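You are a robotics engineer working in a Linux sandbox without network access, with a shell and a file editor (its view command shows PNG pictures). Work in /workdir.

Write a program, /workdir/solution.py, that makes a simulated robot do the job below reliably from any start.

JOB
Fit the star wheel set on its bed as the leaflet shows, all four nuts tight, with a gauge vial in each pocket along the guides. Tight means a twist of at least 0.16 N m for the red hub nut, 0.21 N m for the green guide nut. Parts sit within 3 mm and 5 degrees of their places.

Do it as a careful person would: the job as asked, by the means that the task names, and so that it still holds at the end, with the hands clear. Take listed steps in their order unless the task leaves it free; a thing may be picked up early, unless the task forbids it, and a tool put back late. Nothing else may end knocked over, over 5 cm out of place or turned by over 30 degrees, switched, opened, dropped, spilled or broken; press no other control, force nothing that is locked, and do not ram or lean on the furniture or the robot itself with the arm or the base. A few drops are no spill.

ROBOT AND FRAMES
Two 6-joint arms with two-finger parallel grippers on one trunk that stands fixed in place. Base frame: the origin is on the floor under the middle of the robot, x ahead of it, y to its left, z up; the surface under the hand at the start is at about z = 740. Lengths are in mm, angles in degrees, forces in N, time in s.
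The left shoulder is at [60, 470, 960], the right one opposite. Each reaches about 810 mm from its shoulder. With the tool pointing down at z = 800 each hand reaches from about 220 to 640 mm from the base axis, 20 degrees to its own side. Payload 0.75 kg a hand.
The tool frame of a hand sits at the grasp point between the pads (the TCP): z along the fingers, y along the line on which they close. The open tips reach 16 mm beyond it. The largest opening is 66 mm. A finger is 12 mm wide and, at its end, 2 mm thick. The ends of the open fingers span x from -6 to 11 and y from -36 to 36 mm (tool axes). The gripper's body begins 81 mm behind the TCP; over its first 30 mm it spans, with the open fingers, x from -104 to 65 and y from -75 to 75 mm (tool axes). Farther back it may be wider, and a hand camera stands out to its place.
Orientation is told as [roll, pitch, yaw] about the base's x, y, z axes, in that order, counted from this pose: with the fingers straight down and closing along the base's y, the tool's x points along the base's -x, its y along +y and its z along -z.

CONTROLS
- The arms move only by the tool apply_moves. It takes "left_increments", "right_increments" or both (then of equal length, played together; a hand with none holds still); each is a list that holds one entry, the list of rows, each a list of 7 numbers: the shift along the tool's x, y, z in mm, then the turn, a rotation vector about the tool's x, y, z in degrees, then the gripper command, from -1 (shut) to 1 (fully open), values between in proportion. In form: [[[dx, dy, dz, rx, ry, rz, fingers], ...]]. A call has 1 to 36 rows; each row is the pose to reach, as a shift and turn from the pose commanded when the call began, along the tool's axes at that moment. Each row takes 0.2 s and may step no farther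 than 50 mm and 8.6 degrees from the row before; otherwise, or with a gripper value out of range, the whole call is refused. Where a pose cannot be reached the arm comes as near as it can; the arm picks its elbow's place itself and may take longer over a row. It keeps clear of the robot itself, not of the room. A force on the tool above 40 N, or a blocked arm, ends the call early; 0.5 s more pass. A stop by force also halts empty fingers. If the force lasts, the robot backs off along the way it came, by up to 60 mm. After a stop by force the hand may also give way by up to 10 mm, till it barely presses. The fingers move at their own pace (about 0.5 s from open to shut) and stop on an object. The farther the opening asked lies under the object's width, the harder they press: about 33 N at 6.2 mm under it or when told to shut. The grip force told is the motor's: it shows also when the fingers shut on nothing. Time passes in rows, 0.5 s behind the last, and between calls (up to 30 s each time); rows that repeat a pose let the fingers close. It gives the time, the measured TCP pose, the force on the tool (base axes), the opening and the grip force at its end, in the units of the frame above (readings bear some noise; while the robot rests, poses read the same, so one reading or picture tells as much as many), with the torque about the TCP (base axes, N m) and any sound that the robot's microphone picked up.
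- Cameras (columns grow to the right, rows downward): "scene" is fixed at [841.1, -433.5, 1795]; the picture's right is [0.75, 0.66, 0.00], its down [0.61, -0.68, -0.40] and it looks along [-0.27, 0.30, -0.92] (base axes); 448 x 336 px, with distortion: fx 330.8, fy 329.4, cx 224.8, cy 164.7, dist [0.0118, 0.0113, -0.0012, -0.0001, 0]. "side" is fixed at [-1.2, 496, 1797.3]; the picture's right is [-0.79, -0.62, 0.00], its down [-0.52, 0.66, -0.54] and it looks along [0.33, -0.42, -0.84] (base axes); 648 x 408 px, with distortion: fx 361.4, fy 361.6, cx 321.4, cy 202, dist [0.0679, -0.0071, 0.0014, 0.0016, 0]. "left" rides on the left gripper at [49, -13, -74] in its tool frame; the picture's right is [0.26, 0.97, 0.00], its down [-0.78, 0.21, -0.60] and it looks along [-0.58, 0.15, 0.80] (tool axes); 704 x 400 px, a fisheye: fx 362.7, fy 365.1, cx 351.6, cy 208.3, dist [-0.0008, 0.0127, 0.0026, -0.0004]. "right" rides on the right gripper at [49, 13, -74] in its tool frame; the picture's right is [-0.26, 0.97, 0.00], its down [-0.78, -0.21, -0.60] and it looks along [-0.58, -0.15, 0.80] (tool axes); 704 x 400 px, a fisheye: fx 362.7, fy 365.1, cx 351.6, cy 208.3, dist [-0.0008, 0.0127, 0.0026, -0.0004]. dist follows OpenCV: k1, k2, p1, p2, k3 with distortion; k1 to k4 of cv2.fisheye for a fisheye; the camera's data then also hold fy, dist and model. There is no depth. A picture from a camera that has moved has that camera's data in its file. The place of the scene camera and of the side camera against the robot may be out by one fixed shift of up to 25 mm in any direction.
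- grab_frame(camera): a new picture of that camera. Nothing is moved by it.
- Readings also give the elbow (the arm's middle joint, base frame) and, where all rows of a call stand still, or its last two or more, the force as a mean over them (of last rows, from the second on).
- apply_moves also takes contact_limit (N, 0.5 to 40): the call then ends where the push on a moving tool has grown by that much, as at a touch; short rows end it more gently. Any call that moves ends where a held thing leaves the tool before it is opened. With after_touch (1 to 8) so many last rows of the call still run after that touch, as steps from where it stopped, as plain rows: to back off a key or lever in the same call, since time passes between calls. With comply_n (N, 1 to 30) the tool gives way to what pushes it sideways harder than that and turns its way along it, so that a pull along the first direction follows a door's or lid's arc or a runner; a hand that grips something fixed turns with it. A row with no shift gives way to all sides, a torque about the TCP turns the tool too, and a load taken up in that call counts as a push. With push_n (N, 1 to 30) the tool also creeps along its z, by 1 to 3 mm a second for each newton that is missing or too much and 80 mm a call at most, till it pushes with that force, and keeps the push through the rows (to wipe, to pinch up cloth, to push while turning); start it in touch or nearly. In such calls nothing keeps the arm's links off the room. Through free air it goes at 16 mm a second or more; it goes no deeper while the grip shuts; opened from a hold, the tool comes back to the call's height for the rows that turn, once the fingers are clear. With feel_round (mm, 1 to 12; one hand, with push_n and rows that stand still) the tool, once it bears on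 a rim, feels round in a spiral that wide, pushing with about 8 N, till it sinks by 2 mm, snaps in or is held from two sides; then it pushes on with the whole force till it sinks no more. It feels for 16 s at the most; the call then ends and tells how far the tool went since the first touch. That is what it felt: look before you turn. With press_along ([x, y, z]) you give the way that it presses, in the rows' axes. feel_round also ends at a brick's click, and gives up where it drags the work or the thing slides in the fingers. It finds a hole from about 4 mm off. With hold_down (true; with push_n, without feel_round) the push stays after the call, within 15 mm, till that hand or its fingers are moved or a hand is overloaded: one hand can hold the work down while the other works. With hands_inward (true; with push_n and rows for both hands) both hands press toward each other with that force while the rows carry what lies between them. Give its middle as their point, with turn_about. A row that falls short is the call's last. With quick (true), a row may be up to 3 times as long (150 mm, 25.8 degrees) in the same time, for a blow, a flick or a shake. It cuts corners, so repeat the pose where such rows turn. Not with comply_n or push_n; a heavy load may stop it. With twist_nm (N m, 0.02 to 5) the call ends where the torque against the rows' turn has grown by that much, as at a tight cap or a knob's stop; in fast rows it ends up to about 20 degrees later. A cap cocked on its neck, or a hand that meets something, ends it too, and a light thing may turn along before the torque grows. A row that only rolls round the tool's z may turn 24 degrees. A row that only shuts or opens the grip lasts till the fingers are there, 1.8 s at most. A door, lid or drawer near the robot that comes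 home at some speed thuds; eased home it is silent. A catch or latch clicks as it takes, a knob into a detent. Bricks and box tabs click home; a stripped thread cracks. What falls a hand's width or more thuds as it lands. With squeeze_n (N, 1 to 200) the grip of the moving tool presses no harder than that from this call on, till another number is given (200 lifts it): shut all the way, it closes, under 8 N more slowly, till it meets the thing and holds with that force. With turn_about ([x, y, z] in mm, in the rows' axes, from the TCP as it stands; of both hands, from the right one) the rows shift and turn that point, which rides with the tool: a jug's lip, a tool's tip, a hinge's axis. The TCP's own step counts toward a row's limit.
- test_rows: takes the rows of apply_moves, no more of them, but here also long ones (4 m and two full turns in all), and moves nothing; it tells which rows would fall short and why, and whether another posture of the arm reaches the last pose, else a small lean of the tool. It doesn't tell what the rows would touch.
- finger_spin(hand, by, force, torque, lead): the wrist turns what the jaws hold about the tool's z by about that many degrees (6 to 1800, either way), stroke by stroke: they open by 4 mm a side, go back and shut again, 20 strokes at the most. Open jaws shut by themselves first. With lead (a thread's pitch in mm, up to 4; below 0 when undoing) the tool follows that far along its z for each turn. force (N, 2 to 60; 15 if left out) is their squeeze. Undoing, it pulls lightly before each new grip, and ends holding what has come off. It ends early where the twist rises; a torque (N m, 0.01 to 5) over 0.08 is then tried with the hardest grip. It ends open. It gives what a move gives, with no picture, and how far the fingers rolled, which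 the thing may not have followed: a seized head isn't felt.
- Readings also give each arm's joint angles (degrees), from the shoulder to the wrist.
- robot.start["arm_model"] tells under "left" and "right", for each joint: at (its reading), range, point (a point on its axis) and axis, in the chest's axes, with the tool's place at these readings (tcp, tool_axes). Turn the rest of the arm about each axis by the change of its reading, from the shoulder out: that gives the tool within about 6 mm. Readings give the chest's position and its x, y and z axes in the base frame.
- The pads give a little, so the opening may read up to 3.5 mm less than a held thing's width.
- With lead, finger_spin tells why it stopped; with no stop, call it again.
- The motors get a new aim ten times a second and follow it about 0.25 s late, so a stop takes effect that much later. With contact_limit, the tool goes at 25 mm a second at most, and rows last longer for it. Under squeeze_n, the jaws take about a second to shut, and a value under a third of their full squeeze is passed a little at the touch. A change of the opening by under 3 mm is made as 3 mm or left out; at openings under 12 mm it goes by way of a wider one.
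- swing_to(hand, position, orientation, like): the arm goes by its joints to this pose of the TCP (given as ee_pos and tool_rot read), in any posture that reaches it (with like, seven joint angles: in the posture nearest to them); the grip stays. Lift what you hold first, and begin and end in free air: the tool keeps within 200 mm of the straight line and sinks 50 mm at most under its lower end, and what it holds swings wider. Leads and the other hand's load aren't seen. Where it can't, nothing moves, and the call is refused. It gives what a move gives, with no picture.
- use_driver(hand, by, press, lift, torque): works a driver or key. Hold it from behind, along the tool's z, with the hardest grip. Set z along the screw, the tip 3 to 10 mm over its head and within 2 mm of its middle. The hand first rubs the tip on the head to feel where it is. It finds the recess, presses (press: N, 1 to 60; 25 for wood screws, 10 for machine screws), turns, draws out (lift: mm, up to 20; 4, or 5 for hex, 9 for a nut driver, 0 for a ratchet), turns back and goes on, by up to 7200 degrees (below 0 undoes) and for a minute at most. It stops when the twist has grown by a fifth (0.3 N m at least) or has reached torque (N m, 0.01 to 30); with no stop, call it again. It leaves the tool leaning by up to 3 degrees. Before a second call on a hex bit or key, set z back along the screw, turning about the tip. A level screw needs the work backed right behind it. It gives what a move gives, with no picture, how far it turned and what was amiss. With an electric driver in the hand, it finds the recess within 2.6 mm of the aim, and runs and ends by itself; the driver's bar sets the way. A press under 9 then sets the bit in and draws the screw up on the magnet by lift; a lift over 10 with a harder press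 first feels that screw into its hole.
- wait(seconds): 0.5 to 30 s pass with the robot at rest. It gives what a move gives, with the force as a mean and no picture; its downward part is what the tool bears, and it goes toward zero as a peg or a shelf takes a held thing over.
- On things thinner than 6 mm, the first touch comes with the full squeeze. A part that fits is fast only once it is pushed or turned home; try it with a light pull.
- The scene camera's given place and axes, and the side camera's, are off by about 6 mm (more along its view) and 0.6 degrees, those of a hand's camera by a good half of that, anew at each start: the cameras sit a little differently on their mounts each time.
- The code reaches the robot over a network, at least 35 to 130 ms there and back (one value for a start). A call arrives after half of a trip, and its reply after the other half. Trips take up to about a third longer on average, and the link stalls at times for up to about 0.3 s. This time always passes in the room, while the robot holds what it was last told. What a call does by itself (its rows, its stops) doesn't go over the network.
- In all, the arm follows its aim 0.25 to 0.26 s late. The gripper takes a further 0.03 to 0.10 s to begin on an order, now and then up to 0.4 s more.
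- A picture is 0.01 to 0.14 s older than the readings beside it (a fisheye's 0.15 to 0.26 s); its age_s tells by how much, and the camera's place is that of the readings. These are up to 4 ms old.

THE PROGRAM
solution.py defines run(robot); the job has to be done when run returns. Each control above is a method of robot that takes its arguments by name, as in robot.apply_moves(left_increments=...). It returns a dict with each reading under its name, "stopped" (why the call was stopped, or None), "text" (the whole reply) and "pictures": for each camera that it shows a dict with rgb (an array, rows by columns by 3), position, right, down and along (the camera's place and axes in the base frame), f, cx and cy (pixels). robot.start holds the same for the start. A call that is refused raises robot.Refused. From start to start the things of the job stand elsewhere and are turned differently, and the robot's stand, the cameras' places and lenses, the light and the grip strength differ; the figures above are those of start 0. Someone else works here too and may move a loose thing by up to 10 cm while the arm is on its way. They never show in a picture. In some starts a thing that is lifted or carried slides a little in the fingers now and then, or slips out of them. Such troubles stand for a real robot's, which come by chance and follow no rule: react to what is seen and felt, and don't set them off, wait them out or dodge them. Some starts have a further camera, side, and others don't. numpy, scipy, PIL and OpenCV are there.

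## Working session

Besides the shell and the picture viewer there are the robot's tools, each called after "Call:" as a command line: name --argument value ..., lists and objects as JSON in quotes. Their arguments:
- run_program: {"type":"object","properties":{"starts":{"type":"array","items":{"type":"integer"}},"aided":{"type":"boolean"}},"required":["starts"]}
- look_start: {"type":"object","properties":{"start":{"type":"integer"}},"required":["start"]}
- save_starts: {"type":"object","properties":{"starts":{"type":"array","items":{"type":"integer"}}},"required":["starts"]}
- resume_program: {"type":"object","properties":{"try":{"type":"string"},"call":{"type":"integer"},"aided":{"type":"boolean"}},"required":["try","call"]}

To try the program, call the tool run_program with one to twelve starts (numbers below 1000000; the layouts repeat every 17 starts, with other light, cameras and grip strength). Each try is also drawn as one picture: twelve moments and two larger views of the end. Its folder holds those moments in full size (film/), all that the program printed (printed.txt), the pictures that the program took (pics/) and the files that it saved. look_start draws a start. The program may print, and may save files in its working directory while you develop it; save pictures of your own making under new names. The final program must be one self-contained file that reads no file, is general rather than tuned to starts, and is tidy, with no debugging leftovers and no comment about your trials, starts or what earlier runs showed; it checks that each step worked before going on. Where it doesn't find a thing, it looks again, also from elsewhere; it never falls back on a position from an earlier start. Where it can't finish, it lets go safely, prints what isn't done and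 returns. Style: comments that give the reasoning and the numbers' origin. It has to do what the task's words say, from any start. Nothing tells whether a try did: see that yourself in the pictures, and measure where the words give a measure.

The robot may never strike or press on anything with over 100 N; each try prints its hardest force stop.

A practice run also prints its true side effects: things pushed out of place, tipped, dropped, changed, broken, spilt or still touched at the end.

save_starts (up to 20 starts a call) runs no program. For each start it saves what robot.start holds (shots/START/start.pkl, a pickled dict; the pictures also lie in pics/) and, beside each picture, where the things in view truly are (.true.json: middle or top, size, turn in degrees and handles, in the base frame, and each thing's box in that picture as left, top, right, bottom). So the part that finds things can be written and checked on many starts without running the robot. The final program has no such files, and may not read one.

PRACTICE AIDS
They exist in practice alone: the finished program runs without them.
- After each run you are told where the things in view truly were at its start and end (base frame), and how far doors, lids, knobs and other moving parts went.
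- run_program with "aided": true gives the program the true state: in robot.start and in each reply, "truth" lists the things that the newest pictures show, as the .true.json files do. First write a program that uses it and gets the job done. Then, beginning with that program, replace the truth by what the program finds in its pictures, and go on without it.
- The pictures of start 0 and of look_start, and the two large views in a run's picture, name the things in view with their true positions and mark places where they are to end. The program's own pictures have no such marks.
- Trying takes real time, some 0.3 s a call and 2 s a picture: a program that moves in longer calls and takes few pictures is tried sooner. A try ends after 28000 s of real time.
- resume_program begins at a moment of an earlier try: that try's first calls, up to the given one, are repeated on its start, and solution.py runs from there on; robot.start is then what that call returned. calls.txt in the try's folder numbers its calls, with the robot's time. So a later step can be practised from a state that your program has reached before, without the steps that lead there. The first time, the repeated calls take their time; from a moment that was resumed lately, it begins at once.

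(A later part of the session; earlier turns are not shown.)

```bash
cd /workdir && cat src/70_world* src/75_room*
```

```text
# ---------------------------------------------------------------------------------------------
# The things on the table, and keeping track of them.
# ---------------------------------------------------------------------------------------------

# period: the turn after which a part looks the same (0: round).  The fingers take it where it is
# width wide, with their pads at the height grip and their tips no lower than floor.
Kind = namedtuple("Kind", "name shape count height radius period width grip floor")
KINDS = {kind.name: kind for kind in (
    Kind("bed", BED, 1, SHAFT_TOP, 166, 360, 0, 0, 0),
    Kind("guide", GUIDE, 2, 10, 100, 360, 26, 0, 1.8),
    Kind("wheel", WHEEL, 2, 22, 64, 90, 44, 0, 12.3),
    Kind("vial", VIAL, 4, 62, 15, 0, 19.6, 58, 52.5),
    Kind("red nut", RED_NUT, 1, 26, 21.5, 60, 37, 18, 0),
    Kind("green nut", GREEN_NUT, 3, 26, 14.7, 60, 25, 20, 0),
    Kind("spacer", SPACER, 3, 12, 10, 0, 20, 10.5, 2.3),
    Kind("collar", COLLAR, 1, 12, 21, 0, 42, 0, 2.3))}


def unsure(kind, sigma):
    """A round part's turn about its axis can't be seen, and so isn't doubted."""
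    return np.array(sigma) * [1, 1, 1, 1, 1, 1 if kind.period else 0.01]


class Thing(Frame):
    def __init__(self, belief, kind):
        super().__init__(belief, None, pose(), np.zeros(6))
        self.kind, self.shape = kind, kind.shape
        self.seat = None  # until it is fitted
        self.source = None  # the tool's pose when it took this part from the table
        self.shares = {}  # of its contour that lay on edges when each arm last saw it held


class World:
    def __init__(self, robot):
        self.robot, self.belief = robot, Belief()
        self.arms = [Arm(robot, self.belief, side) for side in ("left", "right")]
        self.things = []  # those whose place is known
        self.missing = [Thing(self.belief, kind) for kind in KINDS.values() for _ in range(kind.count)]
        self.bed = self.missing[0]
        self.area = None  # the outline of where the set was found: there is table for sure

    def enter(self, thing, parent, place, sigma):
        thing.put(parent, place, unsure(thing.kind, sigma))
        if thing in self.missing:
            self.missing.remove(thing)
            self.things.append(thing)

    def lose(self, thing):
        """The thing keeps its last place, for the search to begin at."""
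        thing.put(None, thing.pose(), np.zeros(6))
        thing.seat = None
        if thing in self.things:
            self.things.remove(thing)
            self.missing.append(thing)

    def nearest_arm(self, point):
        return min(self.arms, key=lambda arm: length(arm.shoulder[:2, 3] - point[:2]))

    def stack(self):
        return [self.bed] + [thing for thing in self.things if thing.seat]

    def loose(self):
        return [thing for thing in self.things if thing.parent is None and thing is not self.bed]

    def clutter(self, but=None):
        return Clutter([thing for thing in self.things if thing is not but])

    def mark_area(self):
        points = np.vstack([moved(thing.pose(), thing.shape.edges[:, :3]) for thing in self.things])
        self.area = cv2.convexHull(points[:, :2].astype(np.float32))

    def on_table(self, points):
        return all(cv2.pointPolygonTest(self.area, point, False) >= 0 for point in points[:, :2].tolist())

    def spots(self, spacing):
        (x0, y0), (x1, y1) = self.area[:, 0].min(0), self.area[:, 0].max(0)
        return [(x, y) for x in np.arange(x0 + 20, x1, spacing) for y in np.arange(y0 + 20, y1, spacing)]

    def match(self, arm, view, thing, shape=None):
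        """Fits a thing where it is believed to be.  Gives the fit, and the slopes and root to adopt it by."""
        back = inverse(arm.camera.pose())
        blockers = [(other.shape, back @ other.pose()) for other in self.things if other is not thing and shape is None]
        for hand in self.arms:
            if length((hand.tool.pose() - thing.pose())[:3, 3]) < (45 if hand is arm else 150) or thing is hand.held:
                # Outlines right beside the fingers are wanted: they tell how deep a part sits in them.
                view = view.whole if hand is arm else view
                blockers.append((Fingers(hand.opening), back @ hand.tool.pose()))
        # Blur and glare move an outline by some 0.6 pixels, so a small thing's size tells its distance badly.
        sight = inverse(back @ thing.pose())[:3, 3]
        depth = 0 * Z if shape else sight * 0.6 * length(sight) / (view.focal[0] * thing.kind.radius)
        slopes = self.belief.slopes(arm.camera, thing)
        root = self.belief.root(slopes, depth)
        return fit(view, shape or thing.shape, back @ thing.pose(), root, blockers), slopes, root

    def observe(self, arm, view, thing, least=0.5, changes=(np.eye(4),), shape=None):
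        """Corrects the belief by what a picture shows of a thing, which may have undergone one of some changes.

        Gives the share of its contour that lies on edges: 0 if under least, None if it is out of view.
        """
        start, best, share = thing.local, None, None
        for change in changes:
            thing.local = start @ change
            found, *terms = self.match(arm, view, thing, shape)
            if found:
                share = share or 0.0
                # 22 is what six standard normal numbers' squares exceed once in a thousand times.
                if found.support.mean() > max(least, share) and found.state @ found.state < 22:
                    best, share = (thing.local, found, *terms), found.support.mean()
        thing.local = best[0] if best else start
        if best:
            self.belief.adopt(*best[1:])
        return share

    def observe_turned(self, arm, view, thing, least=0.5):
        """Tries the turns that are easily mistaken: a nut's lobes and a wheel's square hole show little."""
        yaws = {60: (0, 20, -20), 90: (0, 45)}.get(thing.kind.period, (0,))
        thing.doubt((0, 0, 0, 0, 0, 8 * (thing.kind.period == 60)))
        return self.observe(arm, view, thing, least, [upright(0, 0, 0, yaw) for yaw in yaws])

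    def find_fingers(self, arm, view):
        """Sets the camera's mount right by the fingertips in a picture."""
        return self.observe(arm, view, arm.tool, 0.8, shape=Fingers(arm.opening))


# ---------------------------------------------------------------------------------------------
# Whether an arm has the reach, and its hand the room, for a pose.
# ---------------------------------------------------------------------------------------------

def strain(read, leeway=0.0):
    """What speaks against these joint readings: about 1 is awkward, infinite is out of reach.

    With leeway the shoulder may fall short by that angle, which costs 2 mm of reach a degree.
    """
    _, shoulder, elbow, forearm, bend, roll = np.moveaxis(read, -1, 0)
    out = UPPER_ARM[0] * np.cos(np.radians(shoulder)) + UPPER_ARM[2] * np.sin(np.radians(shoulder)) + FOREARM * np.sin(np.radians(shoulder + elbow))
    # The arm is straight at an elbow of 11 degrees and the wrist at a bend of 0: neither steers
    # well there.  Nearer than 230 mm to the waist's axis the hand comes close to the arm's foot.
    possible = ((shoulder < FARTHEST[1] + leeway) & (elbow > 15) & (np.abs(bend) > 4) & (bend > -98) & (bend < 118)
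                & (np.abs(forearm) < 160) & (np.abs(roll) < 160) & (out > 230))
    cost = (np.clip((shoulder - 62) / 6, 0, None) ** 2 + np.clip((30 - elbow) / 12, 0, None) ** 2
            + np.clip((20 - np.abs(bend)) / 12, 0, None) ** 2 + (forearm / 110) ** 2 + (roll / 150) ** 2)
    return np.where(possible, cost, np.inf)


def crust(low, high, spacing):
    """Points on the faces of a box."""
    lines = [np.linspace(a, b, math.ceil((b - a) / spacing) + 1) for a, b in zip(low, high)]
    points = np.stack(np.meshgrid(*lines), -1).reshape(-1, 3)
    return points[((points == low) | (points == high)).any(1)]


def hand_cloud(arm, opening):
    """Points on the hand, in the tool's frame, and how far each is to keep from other things."""
    fingers = []
    for side in (-1, 1):
        rings = finger_rings(opening, side)
        for first, last in zip(rings, rings[1:]):
            for ring in np.linspace(last, first, math.ceil((last[0, 2] - first[0, 2]) / 4), endpoint=False):
                fingers += [np.linspace(a, b, math.ceil(length(b - a) / 4), endpoint=False) for a, b in zip(ring, np.roll(ring, 1, 0))]
    fingers = np.vstack(fingers)
    camera = moved(arm.camera.local, crust((-8, -8, -15), (8, 8, 0), 4))
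    body = np.vstack([crust((-35, -75, -115), (32, 75, -81), 8), crust((-104, -25, -130), (-35, 25, -81), 12),
                      crust((-33, -35, -230), (33, 35, -115), 12)])
    # The tips are steered by sight to a millimetre; the rest is known less well.
    return (np.vstack([fingers, camera, body]),
            np.r_[np.interp(fingers[:, 2], (-60, 5), (2.5, 0.8)), np.full(len(camera), 2.5), np.full(len(body), 4.0)])


class Clutter:
    """What stands in the way: the table, the things given, and the leaflet behind the bed."""

    FAR = 30.0  # greater distances are of no interest

    def __init__(self, things):
        self.things = [(thing.kind, inverse(thing.pose())) for thing in things]

    def distance(self, points, more=(), table=True):
        """How far each point is from the nearest obstacle; more holds further kinds and poses."""
        distance = points[:, 2] - TABLE if table else np.full(len(points), self.FAR)
        for kind, back in self.things + [(kind, inverse(place)) for kind, place in more]:
            local = moved(back, points)
            if kind.name == "bed":
                distance = np.minimum(distance, np.max([175 - local[:, 0], np.abs(local[:, 1]) - 235, local[:, 2] - 330], 0))
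            near = (local[:, 2] < kind.height + self.FAR) & (np.hypot(local[:, 0], local[:, 1]) < kind.radius + self.FAR)
            if near.any():
                distance[near] = np.minimum(distance[near], kind.shape.distance(local[near]))
        return distance

    def crowding(self, cloud, tools, more=()):
        """What speaks against the hand at these poses: 0 with room to spare, infinite without."""
        points, margins = cloud
        room = np.inf
        for tool in tools:
            placed = moved(tool, points)
            low = placed[:, 2] < TABLE + 105  # the tallest thing is the red nut on the shaft
            if low.any():
                room = min(room, (self.distance(placed[low], more) / margins[low]).min())
            if room < 1:
                return np.inf
        return 1.5 * max(0.0, 2.5 - room) ** 2
```

```bash
cd /workdir && cat src/80_plans* src/85_seats* src/90_handling*
```

```text
# ---------------------------------------------------------------------------------------------
# Planning how a part gets to its seat.  The bed lies at the end of both arms' reach, where the
# hand has to lean far, and a part keeps the lean it was taken with.  So it may have to be put
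# down on the way, to be taken anew or by the other hand.
# ---------------------------------------------------------------------------------------------

# place: in the bed's frame.  The part is threaded on at the height entry above it, and may be let
# go from the height loose down.  It may go on askew by the angles in tilts.
Seat = namedtuple("Seat", "name kind place entry loose tilts")

LEANS = (8, 18, 26, 32, 38, 44, 50, 54, 58, 62, 66)
# Points of the pads to put on a part's middle.  Those at the very tips give reach, at a price.
PADS = (((3.3, 0, 10), 0.0), ((1, 0, 13.5), 1.5), ((0, 0, 15), 3.0), ((0, 0, 17), 7.0))
PAD = np.array(PADS[0][0])
GAPE = 13.0  # how much wider than a part the fingers open
CLEAR = TABLE + 105  # parts are carried with their undersides above this


def grasps(kind):
    """The tool's poses in a part's frame, and their prices."""
    if kind.name == "guide":
        # Taken across its width, it hangs the worse the farther from its middle that is.
        bites = [(87 * heading(angle), angle + 90 * side, 3 * heading(angle)[1] ** 2, math.radians(side * angle % 90) * 87)
                 for size in range(20, 80, 8) for angle in (size, -size) for side in (1, -1)]
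    else:
        phases = {"wheel": range(0, 90, 15), "red nut": [30], "green nut": [30]}.get(kind.name, [0])
        bites = [(0 * Z, phase, 0, 0) for phase in phases]
    tools, prices = [], []
    for lean in LEANS:
        for pad, price in PADS if lean >= 50 and kind.width < 26 else PADS[:1]:
            lowest_corner = tool_axes(0, lean)[2] @ (np.array([FINGER[-1, 2], 0, FINGER[-1, 0]]) - pad)
            for spot, phase, more, behind in bites:
                tools.append(tool_for(pad, spot + max(kind.grip, kind.floor - lowest_corner) * Z, phase, lean))
                # The nearest hole behind the fingers tells how a guide lies; the camera sees 36 mm back.
                prices.append(price + more + (lean / 70) ** 2 + 2 * (behind * heading(lean)[0] > 36))
    return np.array(tools), np.array(prices)


def drawn_back(tools, by, up):
    return shifted(tools @ pose(-by * Z), up * Z)


def close_by(tools):
    return drawn_back(tools, 20, 8)


def afar(tools):
    """Where the hand looks at what it is to take: the camera sees little below the fingers' line."""
    return drawn_back(tools, 65, 14)


class Station:
    """A place to take or leave a part, with the cost for each arm, grasp and way it may lie."""

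    def __init__(self, route, place, ways, prices=0.0, taking=True):
        self.route, self.place, self.ways, self.taking = route, place, ways, taking
        places = place @ ways
        tools = places @ route.tools[:, None]
        over = shifted(tools, (CLEAR - places[:, 2, 3, None]) * Z)
        costs = []
        for arm in route.arms:
            read = arm.reading_for(tools)
            cost = strain(read, route.leeway)
            for other in (arm.reading_for(poses, read[..., 3]) for poses in ([over, afar(tools)] if taking else [over])):
                cost = np.where(other[..., 4] * read[..., 4] > 0, np.maximum(cost, strain(other, route.leeway)), np.inf)
            costs.append(cost + prices)
        self.costs = np.array(costs).reshape(-1, len(ways))  # a row for each arm and grasp: a hold
        self.costs += route.whim * route.dice.random(self.costs.shape)
        self.checked = np.zeros(self.costs.shape, bool)

    def best(self, hold):
        """The arm, the grasp and the way the part lies that suit a hold best."""
        arm, grasp = divmod(hold, len(self.route.tools))
        return self.route.arms[arm], self.route.tools[grasp], self.ways[self.costs[hold].argmin()]

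    def check(self, hold):
        """Adds the crowding to a hold's best way, which is slow; tells if that changed nothing."""
        way = self.costs[hold].argmin()
        if self.checked[hold, way]:
            return True
        arm, grasp, turned = self.best(hold)
        place = self.place @ turned
        tool = place @ grasp
        over = shifted(tool, (CLEAR - place[2, 3]) * Z)
        tools = [tool, between(tool, over, 0.2)]
        if self.taking:
            tools += [close_by(tool), drawn_back(tool, 42, 11), afar(tool), between(afar(tool), over, 0.3)]
        points, margins = self.route.clouds[arm]
        margins = margins * (1 - 0.6 * self.route.leeway)
        crowding = self.route.clutter.crowding((points, margins), tools, [(self.route.part.kind, place)])
        if self.taking and crowding < np.inf:
            # Another thing may stand between the camera and what the fingers are to close on.
            sight = np.linspace((close_by(tool) @ arm.camera.local)[:3, 3], moved(tool, PAD), 12)
            crowding += 2 * (self.route.clutter.distance(sight, table=False).min() < 4)
        self.costs[hold, way] += crowding
        self.checked[hold, way] = True
        return crowding == 0


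def turnings(period, step):
    """The turns that leave a part looking the same."""
    return np.array([upright(0, 0, 0, angle) for angle in np.arange(0, 360, period or step)])


class Route:
    """The cheapest way to a seat for a part that lies on the table or is held.

    A whim shakes the costs by that much, so that what has failed is not tried in the same way again.
    """

    RELAY = 7.0  # the price of putting a part down once more

    def __init__(self, world, part, seat, whim=0):
        self.world, self.part, self.arms = world, part, world.arms
        self.whim, self.dice = whim, np.random.default_rng(whim)
        self.clutter = world.clutter(part)
        self.clouds = {arm: hand_cloud(arm, part.kind.width + GAPE) for arm in self.arms}
        self.tools, prices = grasps(part.kind)
        holders = [arm.held is part for arm in self.arms]
        # A part never sits in the fingers quite as planned, and is not to be put down for that.
        self.leeway = float(any(holders))
        if any(holders):
            self.tools, prices = np.r_[self.tools, [inverse(part.local)]], np.r_[prices, np.inf]
            self.origin = None
            self.in_hand = np.where(np.outer(holders, np.isinf(prices)), 0, np.inf).ravel()
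        else:
            self.origin = Station(self, part.pose(), turnings(part.kind.period, 6))
        self.prices = np.tile(prices, len(self.arms)) + whim * self.dice.random(len(self.arms) * len(prices))
        self.goal = self.seat_station(seat)
        self.cost, self.hold, self.target = self.search([])
        if self.cost > self.RELAY:
            self.cost, self.hold, self.target = self.search(self.relay_stations())

    def seat_station(self, seat):
        kind = seat.kind
        turns = turnings(0 if "nut" in kind.name else kind.period, 3)
        heights = np.linspace(0, seat.loose, 1 + math.ceil(seat.loose / 5))
        ways, prices = [], []
        for tilt in seat.tilts:
            # It tilts about the fingers' closing line, and that is the same for all its grasps.
            askew = pose(axes=turn(-tilt * heading(azimuth_of(self.tools[-1]) + 90)))
            for height in heights:
                ways += list(pose(height * Z) @ turns @ askew)
                prices += [0.12 * height + 0.3 * tilt] * len(turns)
        return Station(self, self.world.bed.pose() @ seat.place, np.array(ways), np.array(prices), taking=False)

    def relay_stations(self):
        """Free places on the table, among the spots where the set was found lying."""
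        kind, stations = self.part.kind, []
        outline = kind.shape.edges[::12, :3] * (1, 1, 0) + 5 * Z
        yaws = np.arange(0, kind.period or 1, 30)
        for x, y in self.world.spots(70 if len(yaws) > 2 else 45):
            for yaw in yaws:
                place = upright(x, y, TABLE, yaw)
                points = moved(place, outline)
                if self.world.on_table(points) and self.clutter.distance(points, table=False).min() > 18:
                    stations.append(Station(self, place, turnings(kind.period, 15)))
        return stations

    def search(self, relays):
        """The cost, the first hold and the first station of the best route by up to two relays."""
        table = np.array([station.costs.min(1) for station in relays]).reshape(-1, len(self.prices))
        while True:
            # onward[k][hold]: what is left to pay with that hold and k relays.
            onward, steps = [self.goal.costs.min(1)], []
            for _ in range(2 if relays else 0):
                retaken = table + self.prices + onward[-1]
                left = table + retaken.min(1)[:, None] + self.RELAY
                steps.append((left, retaken))
                onward.append(left.min(0))
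            totals = np.array(onward) + (self.origin.costs.min(1) + self.prices if self.origin else self.in_hand)
            count, first = np.unravel_index(totals.argmin(), totals.shape)
            if np.isinf(totals.min()):
                return np.inf, None, None
            hold, stops, visited = first, [(self.origin, first)] if self.origin else [], []
            for left, retaken in steps[:count][::-1]:
                visited.append(left[:, hold].argmin())
                stops.append((relays[visited[-1]], hold))
                hold = retaken[visited[-1]].argmin()
                stops.append((relays[visited[-1]], hold))
            if all([station.check(hold) for station, hold in stops + [(self.goal, hold)]]):
                return totals.min(), first, relays[visited[0]] if visited else self.goal
            for k in visited:
                table[k] = relays[k].costs.min(1)


def seats():
    """The seats in the leaflet's order; within one of its steps the farthest comes first."""
    def seat(name, kind, at, z, top, loose=0, tilts=(0,)):
        return Seat(name, KINDS[kind], pose((*at[:2], z)), top - z, loose, tilts)

    hub, posts = 0 * Z, list(zip(("middle", "left", "right"), POSTS))
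    return [
        seat("the collar", "collar", hub, 0, SHAFT_TOP, 10),
        seat("the lower guide", "guide", hub, 12, POST_TOP, 10),
        seat("the lower wheel", "wheel", hub, 12, SHAFT_TOP, 10),
        *(seat(f"the {name} spacer", "spacer", at, 22, POST_TOP, 33, (0, 4, 8, 12, 16)) for name, at in posts),
        seat("the upper guide", "guide", hub, 34, POST_TOP, 10),
        seat("the upper wheel", "wheel", hub, 34, SHAFT_TOP, 5),
        *(seat(f"the {name} green nut", "green nut", at, 51.5, POST_TOP, 3, (0, 4, 8)) for name, at in posts),
        seat("the red nut", "red nut", hub, 64, SHAFT_TOP),
        *(seat(f"the vial at {angle} degrees", "vial", 58 * heading(angle), 0, 44, 17) for angle in (22.5, -22.5, 67.5, -67.5))]


# ---------------------------------------------------------------------------------------------
# Taking a part, carrying it and leaving it.
# ---------------------------------------------------------------------------------------------

RESTING = np.array([2.0, 2.0, 0.3, 0.1, 0.1, 3.0])  # how unsure a part is that was left on the table


def over(tool, place):
    """The pose straight above, at which a part that has this place is clear of everything."""
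    return shifted(tool, (CLEAR - place[2, 3]) * Z)


class Handling:
    def __init__(self, world):
        self.world = world

    def travel(self, arm, tool, roll=0.0):
        """Swings to a pose, as much higher as it takes to pass over everything."""
        world, first, last = self.world, arm.read, arm.reading_for(tool, roll)
        if np.isnan(last).any():
            raise Trouble(f"a place is too far for the {arm.side} arm")
        points = hand_cloud(arm, arm.opening)[0][::3]
        if arm.held:
            points = np.vstack([points, moved(arm.held.local, arm.held.shape.edges[::10, :3])])
        clutter = world.clutter(arm.held)
        for raised in np.outer((0, 4, 8, 14, 22), np.eye(6)[1]):
            rooms = [clutter.distance(moved(arm.tool_at(read - raised), points)).min() for read in np.linspace(first, last, 25)]
            if min(rooms) > 20:
                break
        corners = (first - raised, last - raised, last) if raised.any() else (last,)
        for corner in corners:
            (arm.carry if arm.held else arm.swing)(corner)

    def park(self, arm):
        """Takes a hand up and back on its own side, out of the other's way."""
        tool = pose(arm.shoulder[:3, 3] + (280, 0, 20), tool_axes(0, 10))
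        if length(arm.tool.pose()[:3, 3] - tool[:3, 3]) > 60:
            self.travel(arm, tool)

    def clear_for(self, arm):
        for other in self.world.arms:
            if other is not arm:
                self.park(other)

    def go_over(self, arm, tool, place):
        self.clear_for(arm)
        self.travel(arm, over(tool, place), arm.reading_for(tool)[3])

    def lookout(self, arm, point, distance, lean=20, swivel=0.0):
        """The pose that points the camera at a point, leaning no more than it takes to get there."""
        tools, prices = [], []
        for more, beyond in product(range(0, 58 - lean, 6), (0, 30, 60, 100, -30, -60, -100)):
            away = max(distance, (CLEAR + 25 - point[2]) / heading(lean + more)[0])
            azimuth = arm.azimuth_to(point)
            # This far ahead of the fingers' line lies the middle of what they leave of the picture.
            tools.append(tool_for((33 - 0.3 * away, 0, away), point + beyond * heading(azimuth), azimuth + swivel, lean + more))
            prices.append(0.002 * more + 0.1 * abs(beyond))
        return tools[np.argmin(np.maximum(strain(arm.reading_for(np.array(tools))), 1) + prices)]

    def face(self, arm, point, distance, lean=20, swivel=0.0):
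        self.clear_for(arm)
        self.travel(arm, self.lookout(arm, point, distance, lean, swivel))
        if arm.grip < OPEN and not arm.held:
            arm.set_grip(OPEN)

    def see_held(self, arm, slip, things=(), witnesses=()):
        """Looks at some things and at the held part, which may have slid by about slip mm.

        Tells whether that part is seen; None if it is hidden.
        """
        world, part = self.world, arm.held
        views = [(each, each.look()) for each in (*witnesses, arm)]
        if not arm.holds():
            raise Trouble(f"the {part.kind.name} is not in the fingers")
        for (each, view), thing in product(views, things):
            world.observe(each, view, thing)
        # The pads leave it free to slide between them and to tip about the closing line.
        grasp, play = inverse(part.local), unsure(part.kind, (1, 0.1, 1, 0.3, 2, 0.5))
        pivot = upright(*moved(grasp, PAD), azimuth_of(grasp))
        part.doubt(slip * play, pivot=pivot)
        seen = None
        for each, view in views:
            share = world.observe(each, view, part, max(0.5, 0.85 * part.shares.get(each.side, 0.7)))
            if share == 0 and not seen:
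                part.doubt(3 * play, pivot=pivot)
                tips = [pivot @ pose(axes=about(1, tip)) @ inverse(pivot) for tip in (0, 7, -7, 15, -15, 25, -25)]
                share = world.observe(each, view, part, 0.5, tips)
            if share:
                part.shares[each.side] = share
            if share is not None:
                seen = seen or share > 0
        return seen

    def take(self, route):
        world, part, kind = self.world, route.part, route.part.kind
        arm, grasp, way = route.origin.best(route.hold)

        def goal():
            return part.pose() @ way @ grasp

        self.go_over(arm, goal(), part.pose())
        arm.set_grip(kind.width + GAPE)
        seen = False
        for approach in (afar, close_by):
            arm.glide(approach(goal()), step=20)
            view = arm.look()
            for doubt in (0.3, 3.0):
                part.doubt(unsure(kind, doubt * np.array([1, 1, 0, 0, 0, 1])))
                share = world.observe(arm, view, part)
                if share != 0:
                    break
            if share == 0 or not (share or seen or approach is afar):
                if part.parent is None:
                    world.lose(part)
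                raise Trouble(f"the {kind.name} is not where it was")
            seen = bool(share)
        arm.glide(shifted(goal(), 3 * Z), step=6)
        arm.glide(goal(), fine=True)
        arm.trim(goal(), PAD, within=0.7)
        # Closing, the fingers push the part to their middle.
        tool, place = arm.tool.pose(), part.pose() @ way
        aside = moved(inverse(tool), goal()[:3, 3])[1]
        part.source, part.shares = None if part.parent else tool, {}
        world.enter(part, arm.tool, shifted(place, -aside * tool[:3, 1]), (0.3, 0.3, 0.3, 0.3, 0.3, 2))
        arm.held = part
        arm.set_grip(0, squeeze_n=200)
        arm.glide(over(arm.tool.pose(), place))
        if not self.see_held(arm, 1.5):
            raise Trouble(f"the {kind.name} does not lie in the fingers as it should")

    def rise(self, arm):
        """Takes the hand straight up until it, and what it holds, is clear of everything."""
        low = min(frame.pose()[2, 3] for frame in (arm.tool, arm.held) if frame) - (0 if arm.held else 25)
        if low < CLEAR - 10:
            arm.glide(shifted(arm.tool.pose(), (CLEAR - low) * Z), step=15)

    def let_go(self, arm, parent, place, sigma):
        part, arm.held = arm.held, None
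        self.world.enter(part, parent, place, sigma)
        arm.set_grip(part.kind.width + GAPE)
        self.rise(arm)

    def set_down(self, arm, aim):
        """Leaves the held part on the table; aim gives the tool's pose there, but for its height."""
        part = arm.held

        def goal(height):
            lowest = moved(aim() @ part.local, part.shape.edges[:, :3])[:, 2].min()
            return shifted(aim(), (TABLE + height - lowest) * Z)

        self.go_over(arm, goal(0), pose(TABLE * Z))
        self.see_held(arm, 1.0)
        arm.glide(goal(12), step=15)
        # The table's height is known to 2 mm or so, and the arm gives as much to 4 N.
        arm.glide(goal(-2.5), step=3, fine=True)
        self.let_go(arm, None, upright(*part.pose()[:2, 3], TABLE, yaw_of(part.pose())), RESTING)

    def relay(self, route):
        arm, _, way = route.target.best(route.hold)
        self.set_down(arm, lambda: route.target.place @ way @ inverse(route.part.local))
```

```bash
cd /workdir && cat src/91_survey* src/92_threading*
```

```text
# ---------------------------------------------------------------------------------------------
# Finding the things.  The fixed cameras show a spacer 6 pixels wide and are often behind an arm,
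# so the hands' cameras are used.
# ---------------------------------------------------------------------------------------------

class Overhead:
    """A picture laid flat on the table, where each kind's footprint can be searched for."""

    CELL, REACH = 2.0, 480.0
    # A kind's range of hues, or whether it is lighter (1) or darker (-1) than the grey table;
    # and the heights at which it shows that over its whole footprint.
    LOOKS = {"bed": (1, (-1,)), "wheel": (1, (9,)), "collar": (-1, (1, 11)), "guide": ((195, 245), (1, 9)),
             "vial": ((14, 39), (3, 42)), "red nut": ((-20, 12), (11, 22)), "green nut": ((100, 165), (11, 22)),
             "spacer": ((41, 75), (1, 11))}

    def __init__(self, view, camera):
        self.view, self.camera = view, camera
        line = np.arange(-400, 400, self.CELL)
        self.cells = np.stack(np.meshgrid(line, line), -1) + camera[:2, 3]
        pixels, seen = self.plane(TABLE)
        # Dividing by the table's colour takes out the camera's cast and the light's.
        balanced = view.smooth / np.median(view.at(view.smooth, pixels[seen]), 0)
        self.hue, self.saturation, self.value = cv2.split(cv2.cvtColor(balanced, cv2.COLOR_RGB2HSV))

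    def plane(self, z):
        """The pixel of each cell at this height, and whether the picture shows it."""
        points = moved(inverse(self.camera), np.dstack([self.cells, np.full(self.cells.shape[:2], z)]))
        pixels = self.view.pixels(points).astype(np.float32)
        return pixels, self.view.open_at(pixels) & (np.linalg.norm(points, axis=-1) < self.REACH) & (points[..., 2] > 0)

    def paint(self, kind):
        """How much each pixel looks like a kind."""
        colour = self.LOOKS[kind.name][0]
        if colour in (1, -1):
            return colour * np.log(self.value + 0.05)
        return ((self.saturation > 0.35) & ((self.hue - colour[0]) % 360 < colour[1] - colour[0])).astype(np.float32)

    def places(self, kind, z):
        """Where things of a kind seem to stand on the level z, the likeliest first."""
        heights = self.LOOKS[kind.name][1]
        planes, paint = [self.plane(z + height) for height in heights], self.paint(kind)
        flat = np.min([cv2.remap(paint, pixels, None, cv2.INTER_LINEAR) for pixels, _ in planes], 0)
        seen = cv2.erode(np.all([seen for _, seen in planes], 0).astype(np.uint8), np.ones((5, 5)))
        # Only the slopes' directions count, so that a faint whole outline beats a strong piece of one.
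        slopes = np.gradient(cv2.GaussianBlur(flat, (0, 0), 1)) * seen
        slopes /= np.hypot(*slopes) + 0.015
        half = math.ceil(kind.radius / self.CELL) + 4
        line = np.arange(-half, half + 1) * self.CELL
        grid = np.stack(np.meshgrid(line, line, heights[-1]), -1)[:, :, 0]
        # Turned by half a step, the rim moves by one cell and a half.
        yaws = np.arange(0, kind.period or 1, math.degrees(3 * self.CELL / kind.radius))
        scores = []
        for yaw in yaws:
            inside = np.clip(0.5 - kind.shape.distance(grid @ about(2, yaw)) / (2 * self.CELL), 0, 1)
            wanted = np.array(np.gradient(inside))
            scores.append(sum(cv2.filter2D(slope, -1, kernel) for slope, kernel in zip(slopes, wanted)) / np.hypot(*wanted).sum())
        best, turns = np.max(scores, 0), np.argmax(scores, 0)
        peaks = np.argwhere((best > 0.3) & (best == cv2.dilate(best, np.ones((11, 11)))))
        return [upright(*self.cells[i, j], z, yaws[turns[i, j]]) for i, j in sorted(peaks, key=lambda at: -best[tuple(at)])]


class Survey:
    # Each round's lines of sight: their azimuths for the left arm, and the distances along them
    # from the shoulder.  The second round looks between the lines of the first.
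    ROUNDS = (((-48, (620, 490)), (-66, (500, 390)), (-42, (330,)), (-12, (310, 440, 570))),
              ((-30, (660, 540, 410, 290)), (-58, (300, 440, 570)), (2, (600, 470, 340))))

    def __init__(self, handling):
        self.handling, self.world = handling, handling.world
        self.given_up = set()

    def calibrate(self, arm):
        """Looks at the bed from several postures, which tells by how much the joints read off."""
        bed, seen = self.world.bed, 0
        for distance, lean, swivel in ((300, 0, 0), (170, 35, 0), (150, 40, -25), (150, 30, 25), (120, 45, 0)):
            self.handling.face(arm, moved(bed.pose(), (-15, 0, 10)), distance, lean, swivel)
            seen += bool(self.world.observe(arm, arm.look(), bed, 0.45))
        return seen >= 3

    def find_bed(self):
        world, bed = self.world, self.world.bed
        for x, y in ((600, 0), (500, 0), (550, 200), (550, -200)):
            for arm in world.arms:
                self.handling.face(arm, np.array([x, y, TABLE]), 300, 0)
                view = arm.look()
                places = Overhead(view, arm.camera.pose()).places(bed.kind, TABLE + PLATE)[:6]
                if places:
                    # Its plate fits when turned round too, so the best place is wanted, not the first.
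                    world.enter(bed, None, places[0], (20, 20, 0.5, 0.05, 0.05, 5))
                    if (world.observe(arm, view, bed, 0.45, [inverse(places[0]) @ place for place in places])
                            and all(self.calibrate(each) for each in world.arms)):
                        return
                    world.lose(bed)
        raise Trouble("the bed is not found")

    def has_room(self, thing, place):
        """Whether a thing could have this place without being inside another."""
        return (self.world.clutter(thing).distance(moved(place, thing.shape.edges[::9, :3]), table=False) < 0).mean() < 0.1

    def spot(self, arm, view):
        """Enters the missing parts that a picture shows."""
        world, overhead = self.world, Overhead(view, arm.camera.pose())
        for kind in KINDS.values():
            wanted = [thing for thing in world.missing if thing.kind is kind]
            places = [place for place in overhead.places(kind, TABLE) if self.has_room(wanted[0], place)] if wanted else []
            for place in places[:len(wanted) + 3]:
                if wanted and self.has_room(wanted[0], place):
                    world.enter(wanted[0], None, place, (6, 6, 0.4, 0.05, 0.05, 3))
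                    # Shadows and the like get up to 0.45 of a contour on to edges, parts 0.7 or more.
                    if world.observe_turned(arm, view, wanted[0], 0.6) and self.has_room(wanted[0], wanted[0].pose()):
                        wanted.pop(0)
                    else:
                        world.lose(wanted[0])

    def scan(self, arm, point, distance=230, swivel=0):
        """Looks at a point of the table: checks on the loose parts in view, and finds missing ones."""
        world = self.world
        self.handling.face(arm, np.r_[point[:2], TABLE], distance, 0, swivel)
        view = arm.look()
        world.observe(arm, view, world.bed)
        for thing in sorted(world.loose(), key=lambda thing: length(thing.pose()[:2, 3] - point[:2])):
            points = moved(inverse(arm.camera.pose()) @ thing.pose(), thing.shape.edges[::9, :3])
            shown = view.open_at(view.pixels(points)).mean()
            if shown > 0.5 and length(points.mean(0)) < 400:
                thing.doubt(unsure(thing.kind, (1.5, 1.5, 0, 0, 0, 1)))
                if world.observe_turned(arm, view, thing) == 0 and shown > 0.8:
                    world.lose(thing)
        if world.missing:
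            self.spot(arm, view)

    def sweep(self, lines):
        for arm in self.world.arms[::-1]:
            for azimuth, distances in lines:
                for distance in distances:
                    if self.world.missing:
                        self.scan(arm, arm.shoulder[:3, 3] + distance * heading(azimuth * arm.sign))

    def search(self, again=False):
        """Looks for the missing parts: first around where they were last, then all over the table."""
        world = self.world
        if set(world.missing) <= self.given_up and not again:
            return
        for thing in list(world.missing) if world.area is not None else []:
            last = thing.pose()[:3, 3]
            arm = world.nearest_arm(last)
            for ahead, swivel in ((0, 0), (-90, -30), (-90, 30), (60, 0)):
                if thing in world.missing:
                    self.scan(arm, last + ahead * heading(arm.azimuth_to(last)), 230, swivel)
        for lines in self.ROUNDS:
            self.sweep(lines)
        self.given_up = set(world.missing)

    def check_on(self, arm, part):
        """Before the hand goes down among the parts, it sees that they are where they were."""
        middle = moved(part.pose(), part.shape.edges[:, :3]).mean(0)
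        self.scan(arm, middle - 30 * heading(arm.azimuth_to(middle)), 170 + 0.6 * part.kind.radius)
        self.search()


SEATED = np.array([0.4, 0.4, 0.4, 0.3, 0.3, 2.0])  # the holes have half a millimetre of play


class Threading:
    """Lowers a held part on to its seat, and lets go of it.

    The holes have a millimetre of play and the arm is no better than that, so the part is
    pressed down lightly and rubbed about until it sinks.
    """

    # From, to (in mm outward from the shoulder) and half the width of each search.
    SEARCHES = ((-1.8, 3, 1.8), (-3.5, 4, 2.2), (-5, 5, 3), (-5, 5, 3))

    def __init__(self, handling, route, seat):
        self.handling, self.seat, self.part = handling, seat, route.part
        self.arm, _, self.way = route.goal.best(route.hold)
        self.release = self.way[2, 3]
        self.holes = POSTS if seat.kind.name == "guide" else [0 * Z]
        self.taken = self.hold = self.part.local  # how the part sat in the fingers at first, and as steered by
        # Leaning far, a hand's camera sees a small part edge on, and can't tell how far out it is.
        edge_on = self.part.kind.radius < 20 and tilt_of(self.goal(0)) < 135
        self.witnesses = [arm for arm in handling.world.arms if edge_on and arm is not self.arm and not arm.held]

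    def place(self):
        return self.handling.world.bed.pose() @ self.seat.place

    def goal(self, height, out=0.0, aside=0.0, twist=0.0):
        """The tool's pose for the part at this height over its seat, and this much beside it."""
        place = self.place() @ upright(0, 0, height - self.release, twist) @ self.way
        return shifted(place @ inverse(self.hold), about(2, self.arm.azimuth_to(place[:3, 3])) @ (out, aside, 0))

    def height(self, hold=None):
        """Of the part's highest hole over its seat."""
        part = self.part.pose() if hold is None else self.arm.tool.pose() @ hold
        return moved(inverse(self.place()) @ part, self.holes)[:, 2].max()

    def look(self, give):
        """A push bends the arm and shifts the part in the fingers by about give mm."""
        self.arm.tool.doubt(give * np.array([1, 0.5, 0.5, 0.1, 0.2, 0.1]))
        seen = self.handling.see_held(self.arm, give, self.handling.world.stack(), self.witnesses)
        if seen is False or tilt_of(inverse(self.taken) @ self.part.local) > 20:
            raise Trouble(f"{self.seat.name} has shifted in the fingers")
        # A guide that bears on a post's top tips; steering it level would only tip it further.
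        if len(self.holes) == 1 or not -5.5 < self.height() - self.seat.entry < 2:
            self.hold = self.part.local

    def weave(self, height, out, width):
        """Rubs the part to both sides and 0.8 mm outward, the arm aiming at this height.

        The wrist gives way outward under the push, and the shoulder moves smoothly only while
        it keeps its direction: so the search runs that way.  A guide's holes want a twist too.
        """
        path = [self.arm.read]
        for k in range(1, 7):
            at = out + 0.8 * k / 6
            twist = 0.6 * width * heading(170 * at)[1] if len(self.holes) > 1 else 0
            path.append(self.arm.solve(self.goal(height, at, width * heading(60 * k)[1], twist), path[-1]))
            path[-1][1] = max(path[-1][1], path[-2][1])
        self.arm.follow(path[1:], fine=True)

    def has_sunk(self, out):
        """Lying on a stud's top, a part reads up to 3 mm too low, or more if it tips in the fingers."""
        entry = self.seat.entry
        if self.height(self.hold) > entry - 3.5:
            return False
        self.look(0.7)
        if entry - 5.5 < self.height() < entry - 2:
            self.arm.glide(self.goal(entry - 9, min(out, 0)), step=2, fine=True)
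            self.look(0.7)
        return self.height() <= entry - 5.5

    def enter(self):
        arm, entry = self.arm, self.seat.entry
        for first, last, width in self.SEARCHES:
            arm.glide(self.goal(entry + 10, first))
            self.look(0.3)
            # 5 mm too low, the arm presses with about 6 N.
            arm.glide(self.goal(entry + 2, first), self.goal(entry - 5, first), step=2, fine=True)
            for out in np.arange(first, last, 0.8):
                if self.has_sunk(out):
                    return
                self.weave(entry - 5, out, width)
            if self.has_sunk(last):
                return
            arm.glide(shifted(arm.tool.pose(), 14 * Z), step=4)
            self.look(0.7)
        raise Trouble(f"{self.seat.name} does not go on")

    def lower(self):
        """Now the stud guides the part.  Friction would wedge it if it bore outward on the stud."""
        for _ in range(7):
            start = self.height()
            if start < self.release + 3:
                return
            aim = max(self.release - 1.5, start - 18)
            self.arm.glide(self.goal(aim, -0.7), step=3, fine=True)
            self.look(0.4)
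            if self.height() > aim + 4.5:
                for out in (-2.4, -1.6, -0.8, 0):
                    self.weave(self.height() - 5, out, 1.5)
                self.look(0.7)

    def run(self):
        handling, arm, part = self.handling, self.arm, self.part
        handling.go_over(arm, self.goal(self.release), self.place() @ self.way)
        for witness in self.witnesses:
            handling.travel(witness, handling.lookout(witness, moved(self.place(), self.seat.entry * Z), 140))
            witness.set_grip(OPEN)
        self.look(1.0)
        self.enter()
        self.lower()
        if self.height() > self.seat.entry - 2:
            raise Trouble(f"{self.seat.name} has come off again")
        yaw = yaw_of(inverse(self.place()) @ part.pose())
        if part.kind.name in ("guide", "wheel"):
            yaw -= wrap(yaw, part.kind.period)
        handling.let_go(arm, handling.world.bed, self.place() @ upright(0, 0, 0, yaw), SEATED)
```

```bash
cd /workdir && cat src/94_tightening* src/98_job*
```

```text
class Tightening:
    """Runs a nut down by drawing a finger back along its side, then grips it and swivels the hand.

    No wrist gets over the bed to spin a nut; at the middle post the fingertips just reach its axis.
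    A stance is how far beyond that axis the fingertips go, and the hand's lean there.
    """

    GAP = 5.0  # between the nut and each finger as they pass it
    HEIGHT = 19.5  # of the fingertips on the nut, whose lobes stand from 10 to 23 mm
    RUN = 7.5  # a nut goes down by six turns of 1.25 mm
    WAIST = 2700.0  # N mm for each degree that the waist is held back, by the force readings
    TIPS = np.array([FINGER[-1, 1], 0, FINGER[-1, 0]])  # between the leaning fingers' foremost corners

    def __init__(self, handling, nut, seat):
        self.handling, self.world, self.nut = handling, handling.world, nut
        self.radius, self.bottom = nut.kind.radius, seat.place[2, 3] - self.RUN
        self.back = -self.radius - 3.5
        self.arm = self.world.nearest_arm(nut.pose()[:3, 3])
        self.azimuth = self.arm.azimuth_to(nut.pose()[:3, 3])
        self.stance = None

    def height(self):
        """How far the nut has yet to go down."""
        return self.nut.local[2, 3] - self.bottom

    def tool(self, out, up=0.0, aside=0.0, stance=None):
        """The pose with the fingertips so far beyond the nut's axis.

        Drawn back, the hand stands steeper, which lifts its camera over the next post.
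        """
        far, lean = stance or self.stance
        spot = self.nut.pose()[:3, 3] + about(2, self.azimuth) @ (out, aside, self.HEIGHT + up)
        return tool_for(self.TIPS, spot, self.azimuth, np.interp(out, (self.back, far), (lean - 7, lean)))

    def offset(self):
        """Of the fingertips from where they belong on the nut's axis: ahead, to the left and up."""
        tool = self.arm.tool.pose()
        return about(2, -azimuth_of(tool)) @ (moved(tool, self.TIPS) - self.nut.pose()[:3, 3] - self.HEIGHT * Z)

    def take_stance(self, opening, price, asides):
        """Chooses the stance by price(reach, readings) and by the room, and goes behind the nut."""
        arm, down = self.arm, -max(self.height(), 0)
        clutter, cloud = self.world.clutter(self.nut), hand_cloud(arm, opening)
        stances = [(far, lean) for far in range(-11, 13) for lean in range(36, 68)]
        costs = [price(stance[0], arm.reading_for(np.array([self.tool(out, down, 0, stance) for out in (stance[0], self.back)])))
                 for stance in stances]
        self.stance, least = None, np.inf
        for cost, stance in sorted(zip(costs, stances)):
            if cost < least:
                spots = [(stance[0], 0), (stance[0], 6)] + [(self.back, aside) for aside in asides]
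                cost += clutter.crowding(cloud, [self.tool(out, down, aside, stance) for out, aside in spots])
                if cost < least:
                    self.stance, least = stance, cost
        if not self.stance:
            raise Trouble(f"no hand gets at the {self.nut.kind.name}")
        if length(self.offset()) > 80:
            self.handling.clear_for(arm)
            self.handling.travel(arm, self.lookout())
        arm.set_grip(opening)

    def lookout(self):
        """From lower down, the lobes don't show how the nut is turned."""
        return self.tool(self.back - 22, 42)

    def look(self, tool):
        """Looks at the nut from this pose, and gives its yaw."""
        for _ in range(3):
            self.arm.glide(tool, step=8)
            view = self.arm.look()
            for thing in self.world.stack():
                if thing is not self.nut:
                    self.world.observe(self.arm, view, thing)
            if self.world.observe_turned(self.arm, view, self.nut, 0.45):
                return yaw_of(self.nut.local)
            self.nut.doubt((0.2, 0.2, 1, 0.2, 0.2, 0))
            tool = shifted(tool, 6 * Z)
        self.nut.seat = None
        raise Trouble(f"the {self.nut.kind.name} is not seen on its stud")

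    def rub(self, force, dip=0.0):
        """Three strokes; each turns the nut by one of its six faces.

        The waist is soft: aimed beyond the nut, it presses the right finger on with a steady force.
        """
        arm, lever = self.arm, length((self.nut.pose() - self.arm.shoulder)[:2, 3])
        bias = np.eye(6)[0] * (force * lever / self.WAIST + math.degrees(self.GAP / lever))
        out = arm.path(self.tool(self.stance[0], dip / 2), step=7)
        pull = arm.path(self.tool(self.back, -dip / 2), step=5, start=out[-1])
        arm.follow([*out, *spaced([out[-1], out[-1] + bias, out[-1] + bias], 0.3 if dip else 1.5),
                    *(pull + bias), *spaced([pull[-1] + bias, pull[-1] + bias, pull[-1]], 1.5)] * 3)

    def run_down(self):
        def price(far, reads):
            # The shoulder may stick 1.5 degrees short of its end.
            return 0.3 * strain(reads + 1.5 * np.eye(6)[1]).sum() - 0.8 * far if reads[:, 4].min() > 8 else np.inf

        self.take_stance(2 * (self.radius + self.GAP), price, (0, 18, 35))
        self.look(self.lookout())
        self.look(self.tool(self.back))
        heights, force = [np.inf, np.inf, self.height()], 3.0
        while len(heights) < 45:
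            # Until its thread has caught, a nut is easily flicked off: it is stroked softly and downward.
            self.rub(force, dip=3.0 * (force < 8))
            self.nut.doubt((0, 0, 0.7, 0, 0, 0))
            self.look(self.tool(self.back))
            heights.append(self.height())
            # Six strokes should have been good for 1.25 mm.
            if force < 8:
                force = min(force + 1.7, 8)
            elif heights[-3] - heights[-1] < 0.45:
                if heights[-1] < 1.3:
                    return
                force = min(force + 1.5, 12.5)
        raise Trouble(f"the {self.nut.kind.name} does not run down")

    def swivel(self, start, by):
        """Readings that swivel the hand about the nut's axis, as far as there is room.

        The shoulder stays, since it moves in jerks; the forearm rolls, up to 66 degrees.
        """
        arm, path = self.arm, [start]
        clutter, (points, margins) = self.world.clutter(self.nut), hand_cloud(arm, arm.opening)
        tool = arm.tool_at(start)
        centre = np.r_[self.nut.pose()[:2, 3], moved(tool, self.TIPS)[2]]
        pivot = moved(inverse(tool), centre) * (1, 0, 1)
        for angle in np.linspace(0, by, 1 + round(2 * abs(by)))[1:]:
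            goal = tool_for(pivot, moved(tool, pivot), azimuth_of(tool) + angle, 180 - tilt_of(arm.tool_at(path[-1])))
            read = arm.solve(goal, path[-1], pivot, sideways=0.1, upward=0.2, lean=30, swivel=0.5, shoulder=0.002)
            before, after = ((clutter.distance(moved(arm.tool_at(each), points)) / margins).min() for each in (path[-1], read))
            if abs(read[3]) > 66 or after < min(before, 1.2):
                break
            path.append(np.r_[read[0], start[1], read[2:]])
        return spaced([start, *path[3:-1:3], path[-1]], (3, 2, 3, 9, 7, 9))

    def embrace(self):
        """Puts the open fingers on both sides of the nut, turned as far back as is of use."""
        arm = self.arm
        # The pads lie flat on the nut when they point 30 degrees off a lobe.  They hold best
        # when they are up to 15 degrees past that, where the nut cannot lag without parting them.
        # But the hand has to turn by some degrees before the pads' give is taken up.
        straight = arm.reading_for(self.tool(self.stance[0]))
        end = azimuth_of(arm.tool_at(self.swivel(straight, -26)[-1])) - self.azimuth
        turn_back = np.clip(wrap(yaw_of(self.nut.pose()) - 40 - self.azimuth, 60) + 4, end + 16, 20)
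        goal = arm.tool_at(self.swivel(straight, turn_back)[-1])
        arm.glide(self.tool(self.back), step=8)
        arm.glide(goal, step=5)
        for _ in range(4):
            if abs(self.offset()[2]) < 1.5:
                break
            arm.follow([arm.solve(goal, arm.read, self.TIPS, sideways=1, upward=0.1, lean=0.3, swivel=0.5, shoulder=0.002)], fine=True)

    def twist(self):
        """Gives the angle by which the hand has turned with a sound grip; it is open again after."""
        arm, opening, turned = self.arm, self.arm.grip, 0.0
        self.embrace()
        ahead, _, up = self.offset()
        # Fingertips more than 3 mm short of the axis are squeezed off the nut.
        if ahead > -3 and abs(up) < 3:
            # With friction of 0.5 this gives 0.4 N m at the least; a deep grip needs no more.
            arm.set_grip(0, squeeze_n=200 if ahead < 4 else 320 / self.radius)
            start = azimuth_of(arm.tool.pose())
            if arm.opening > self.nut.kind.width - 1.2:
                arm.follow(self.swivel(arm.read, -26))
            if arm.opening > self.nut.kind.width - 1.2:
                turned = start - azimuth_of(arm.tool.pose())
            arm.set_grip(opening)
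        arm.glide(self.tool(self.back), step=6)
        return turned

    def tighten(self):
        """Twists until the nut no longer follows the hand.

        Over its last 25 degrees a nut takes up to 0.3 N m, and then it stands fast.
        """
        def price(far, reads):
            # The wrist's bend gives the swivel its range.
            return (0.1 * strain(reads).sum() - 0.3 * min(reads[0, 4], 28) - 0.15 * min(far, 8) - 1.2 * min(far, 1)
                    if reads[:, 4].min() > 8 and far <= 9 else np.inf)

        self.take_stance(2 * self.radius + 5, price, (0,))
        yaw, twists = self.look(self.lookout()), []
        for _ in range(14):
            turned = self.twist()
            self.nut.local = self.nut.local @ upright(0, 0, 0, -turned / 2)
            before, yaw = yaw, self.look(self.lookout())
            twists.append((turned > 3, turned, wrap(before - yaw - turned / 2, 60) + turned / 2))
            # Over the last few twists taken together; a sighting may be off by 2 degrees.
            if any(count >= 2 and by_hand > 17 and by_nut < 3.5 for count, by_hand, by_nut in np.cumsum(twists[::-1], 0)):
                return True
        return False

    def run(self):
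        self.run_down()
        if not self.tighten():
            raise Trouble(f"the {self.nut.kind.name} does not get tight")
        self.handling.rise(self.arm)


# ---------------------------------------------------------------------------------------------
# The job.
# ---------------------------------------------------------------------------------------------

class Job:
    TRIES = 7  # for each seat

    def __init__(self, robot):
        self.world = World(robot)
        self.handling = Handling(self.world)
        self.survey = Survey(self.handling)
        self.left = seats()

    def get_bearings(self):
        world = self.world
        for arm in world.arms:
            world.find_fingers(arm, View(world.robot.start["pictures"][arm.side]))
        self.survey.find_bed()
        self.survey.search()
        world.mark_area()

    def plan(self, seat, whim):
        """The best route of any part for a seat.  One that sticks above the seat has to come off first."""
        parts = [part for part in self.world.things if part.kind is seat.kind and not part.seat]
        routes = [Route(self.world, part, seat, whim) for part in [part for part in parts if part.parent] or parts]
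        routes = [route for route in routes if route.target]
        if not routes:
            raise Trouble(f"no hand gets a {seat.kind.name} there" if parts else f"no {seat.kind.name} is found")
        return min(routes, key=lambda route: route.cost)

    def fetch(self, seat, whim):
        """Gets a part into a hand that can take it straight to a seat, and gives that route."""
        world = self.world
        for _ in range(6):
            route = self.plan(seat, whim)
            if route.origin:
                if route.part in world.loose():
                    self.survey.check_on(route.origin.best(route.hold)[0], route.part)
                    route = self.plan(seat, whim)
                self.handling.take(route)
                route = self.plan(seat, whim)
            if route.target is route.goal:
                return route
            self.handling.relay(route)
        raise Trouble(f"no hand gets a {seat.kind.name} there")

    def inspect(self, part, seat, heights):
        """Looks for a part at these heights over a seat, from up to three sides; gives its height or None."""
        world, place = self.world, self.world.bed.pose() @ seat.place
        arm = min(world.arms, key=lambda arm: length((arm.tool.pose() - place)[:3, 3]))
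        yaws = (0, 20, -20) if part.kind.period == 60 else (0,)
        part.doubt(unsure(part.kind, (0, 0, 1.5, 0, 0, 8 * (len(yaws) > 1))))
        for swivel in (0, 25, -25):
            self.handling.face(arm, place[:3, 3], 130, swivel=swivel)
            view = arm.look()
            for thing in world.stack():
                if thing is not part:
                    world.observe(arm, view, thing)
            if world.observe(arm, view, part, 0.5, [upright(0, 0, height, yaw) for height in heights for yaw in yaws]):
                return part.local[2, 3] - seat.place[2, 3]
        return None

    def check_seat(self, part, seat):
        """Sees whether a part that was left over a seat is on it, sticks above it, or has fallen off."""
        def set_on_seat():
            self.world.enter(part, bed, bed.pose() @ seat.place @ upright(0, 0, 0, yaw_of(part.local)), SEATED)

        bed = self.world.bed
        height = self.inspect(part, seat, (0, 4))
        if height is None or height > 2:
            set_on_seat()
            height = self.inspect(part, seat, np.arange(-8 * ("nut" in part.kind.name), seat.entry, 4))
        if height is None:
            self.world.lose(part)
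            raise Trouble(f"{seat.name} is not seen on its seat")
        if height > (4.5 if "nut" in part.kind.name else 2.5):
            raise Trouble(f"{seat.name} sticks {height:.0f} mm above its seat")
        if height > -2.5:  # only a nut that is partly run down lies lower
            set_on_seat()
        part.seat = seat

    def free_hands(self, seat):
        """After a trouble: lifts the hands clear, and puts back what one of them holds."""
        world = self.world
        for arm in world.arms:
            arm.rest()
            part, place = arm.held, world.bed.pose() @ seat.place
            if part and arm.holds():
                with reported():
                    self.handling.rise(arm)
            if part and (not arm.holds() or part.pose()[2, 3] < CLEAR - 25):
                # It has slipped out or is wedged.  Over its seat it may well slide down by itself.
                if length((part.pose() - place)[:2, 3]) < 10:
                    self.handling.let_go(arm, world.bed, place, SEATED)
                else:
                    self.handling.let_go(arm, None, part.pose(), RESTING)
                    world.lose(part)
            elif part and part.source is not None:
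                self.handling.set_down(arm, lambda: part.source)
            elif not part:
                if arm.grip == 0:
                    arm.set_grip(min(arm.opening + GAPE, OPEN))
                self.handling.rise(arm)

    def fill(self, seat, whim):
        world = self.world
        for part in list(world.things):
            if part.parent is world.bed and not part.seat:
                with reported():
                    self.check_seat(part, seat)
        part = next((part for part in world.things if part.seat is seat), None)
        if not part:
            self.survey.search(again=all(part.seat or part.kind is not seat.kind for part in world.things))
            route = self.fetch(seat, whim)
            part = route.part
            Threading(self.handling, route, seat).run()
            self.check_seat(part, seat)
        if "nut" in part.kind.name:
            Tightening(self.handling, part, seat).run()

    def complete(self, seat):
        for tries in range(self.TRIES):
            with reported():
                if tries:
                    self.free_hands(seat)
                self.fill(seat, whim=max(0, tries - 1))
                return True
        return False

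    def review(self):
        """Looks the whole set over from both sides; gives the seats whose parts are not seen on them."""
        world = self.world
        # The other parts are shut in by now, and largely hidden.
        unseen = {part for part in world.stack() if part.kind.name in ("vial", "red nut", "green nut")}
        for swivel in (0, 30, -30):
            for arm in world.arms:
                if unseen:
                    self.handling.face(arm, moved(world.bed.pose(), 30 * X + 30 * Z), 150, 30, swivel)
                    view = arm.look()
                    unseen -= {thing for thing in world.stack() if world.observe(arm, view, thing, 0.4)}
        return [part.seat for part in world.things if part in unseen]

    def run(self):
        with reported():
            self.get_bearings()
            while self.left and self.complete(self.left[0]):
                self.left.pop(0)
            if not self.left:
                for seat in self.review():
                    print(f"{seat.name} was fitted, but is not seen at the last look")
        if self.left:
            print("not done:", ", ".join(seat.name for seat in self.left))
            with reported():
                self.free_hands(self.left[0])
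        for arm in self.world.arms:
            with reported():
                self.handling.park(arm)


def run(robot):
    Job(robot).run()
```

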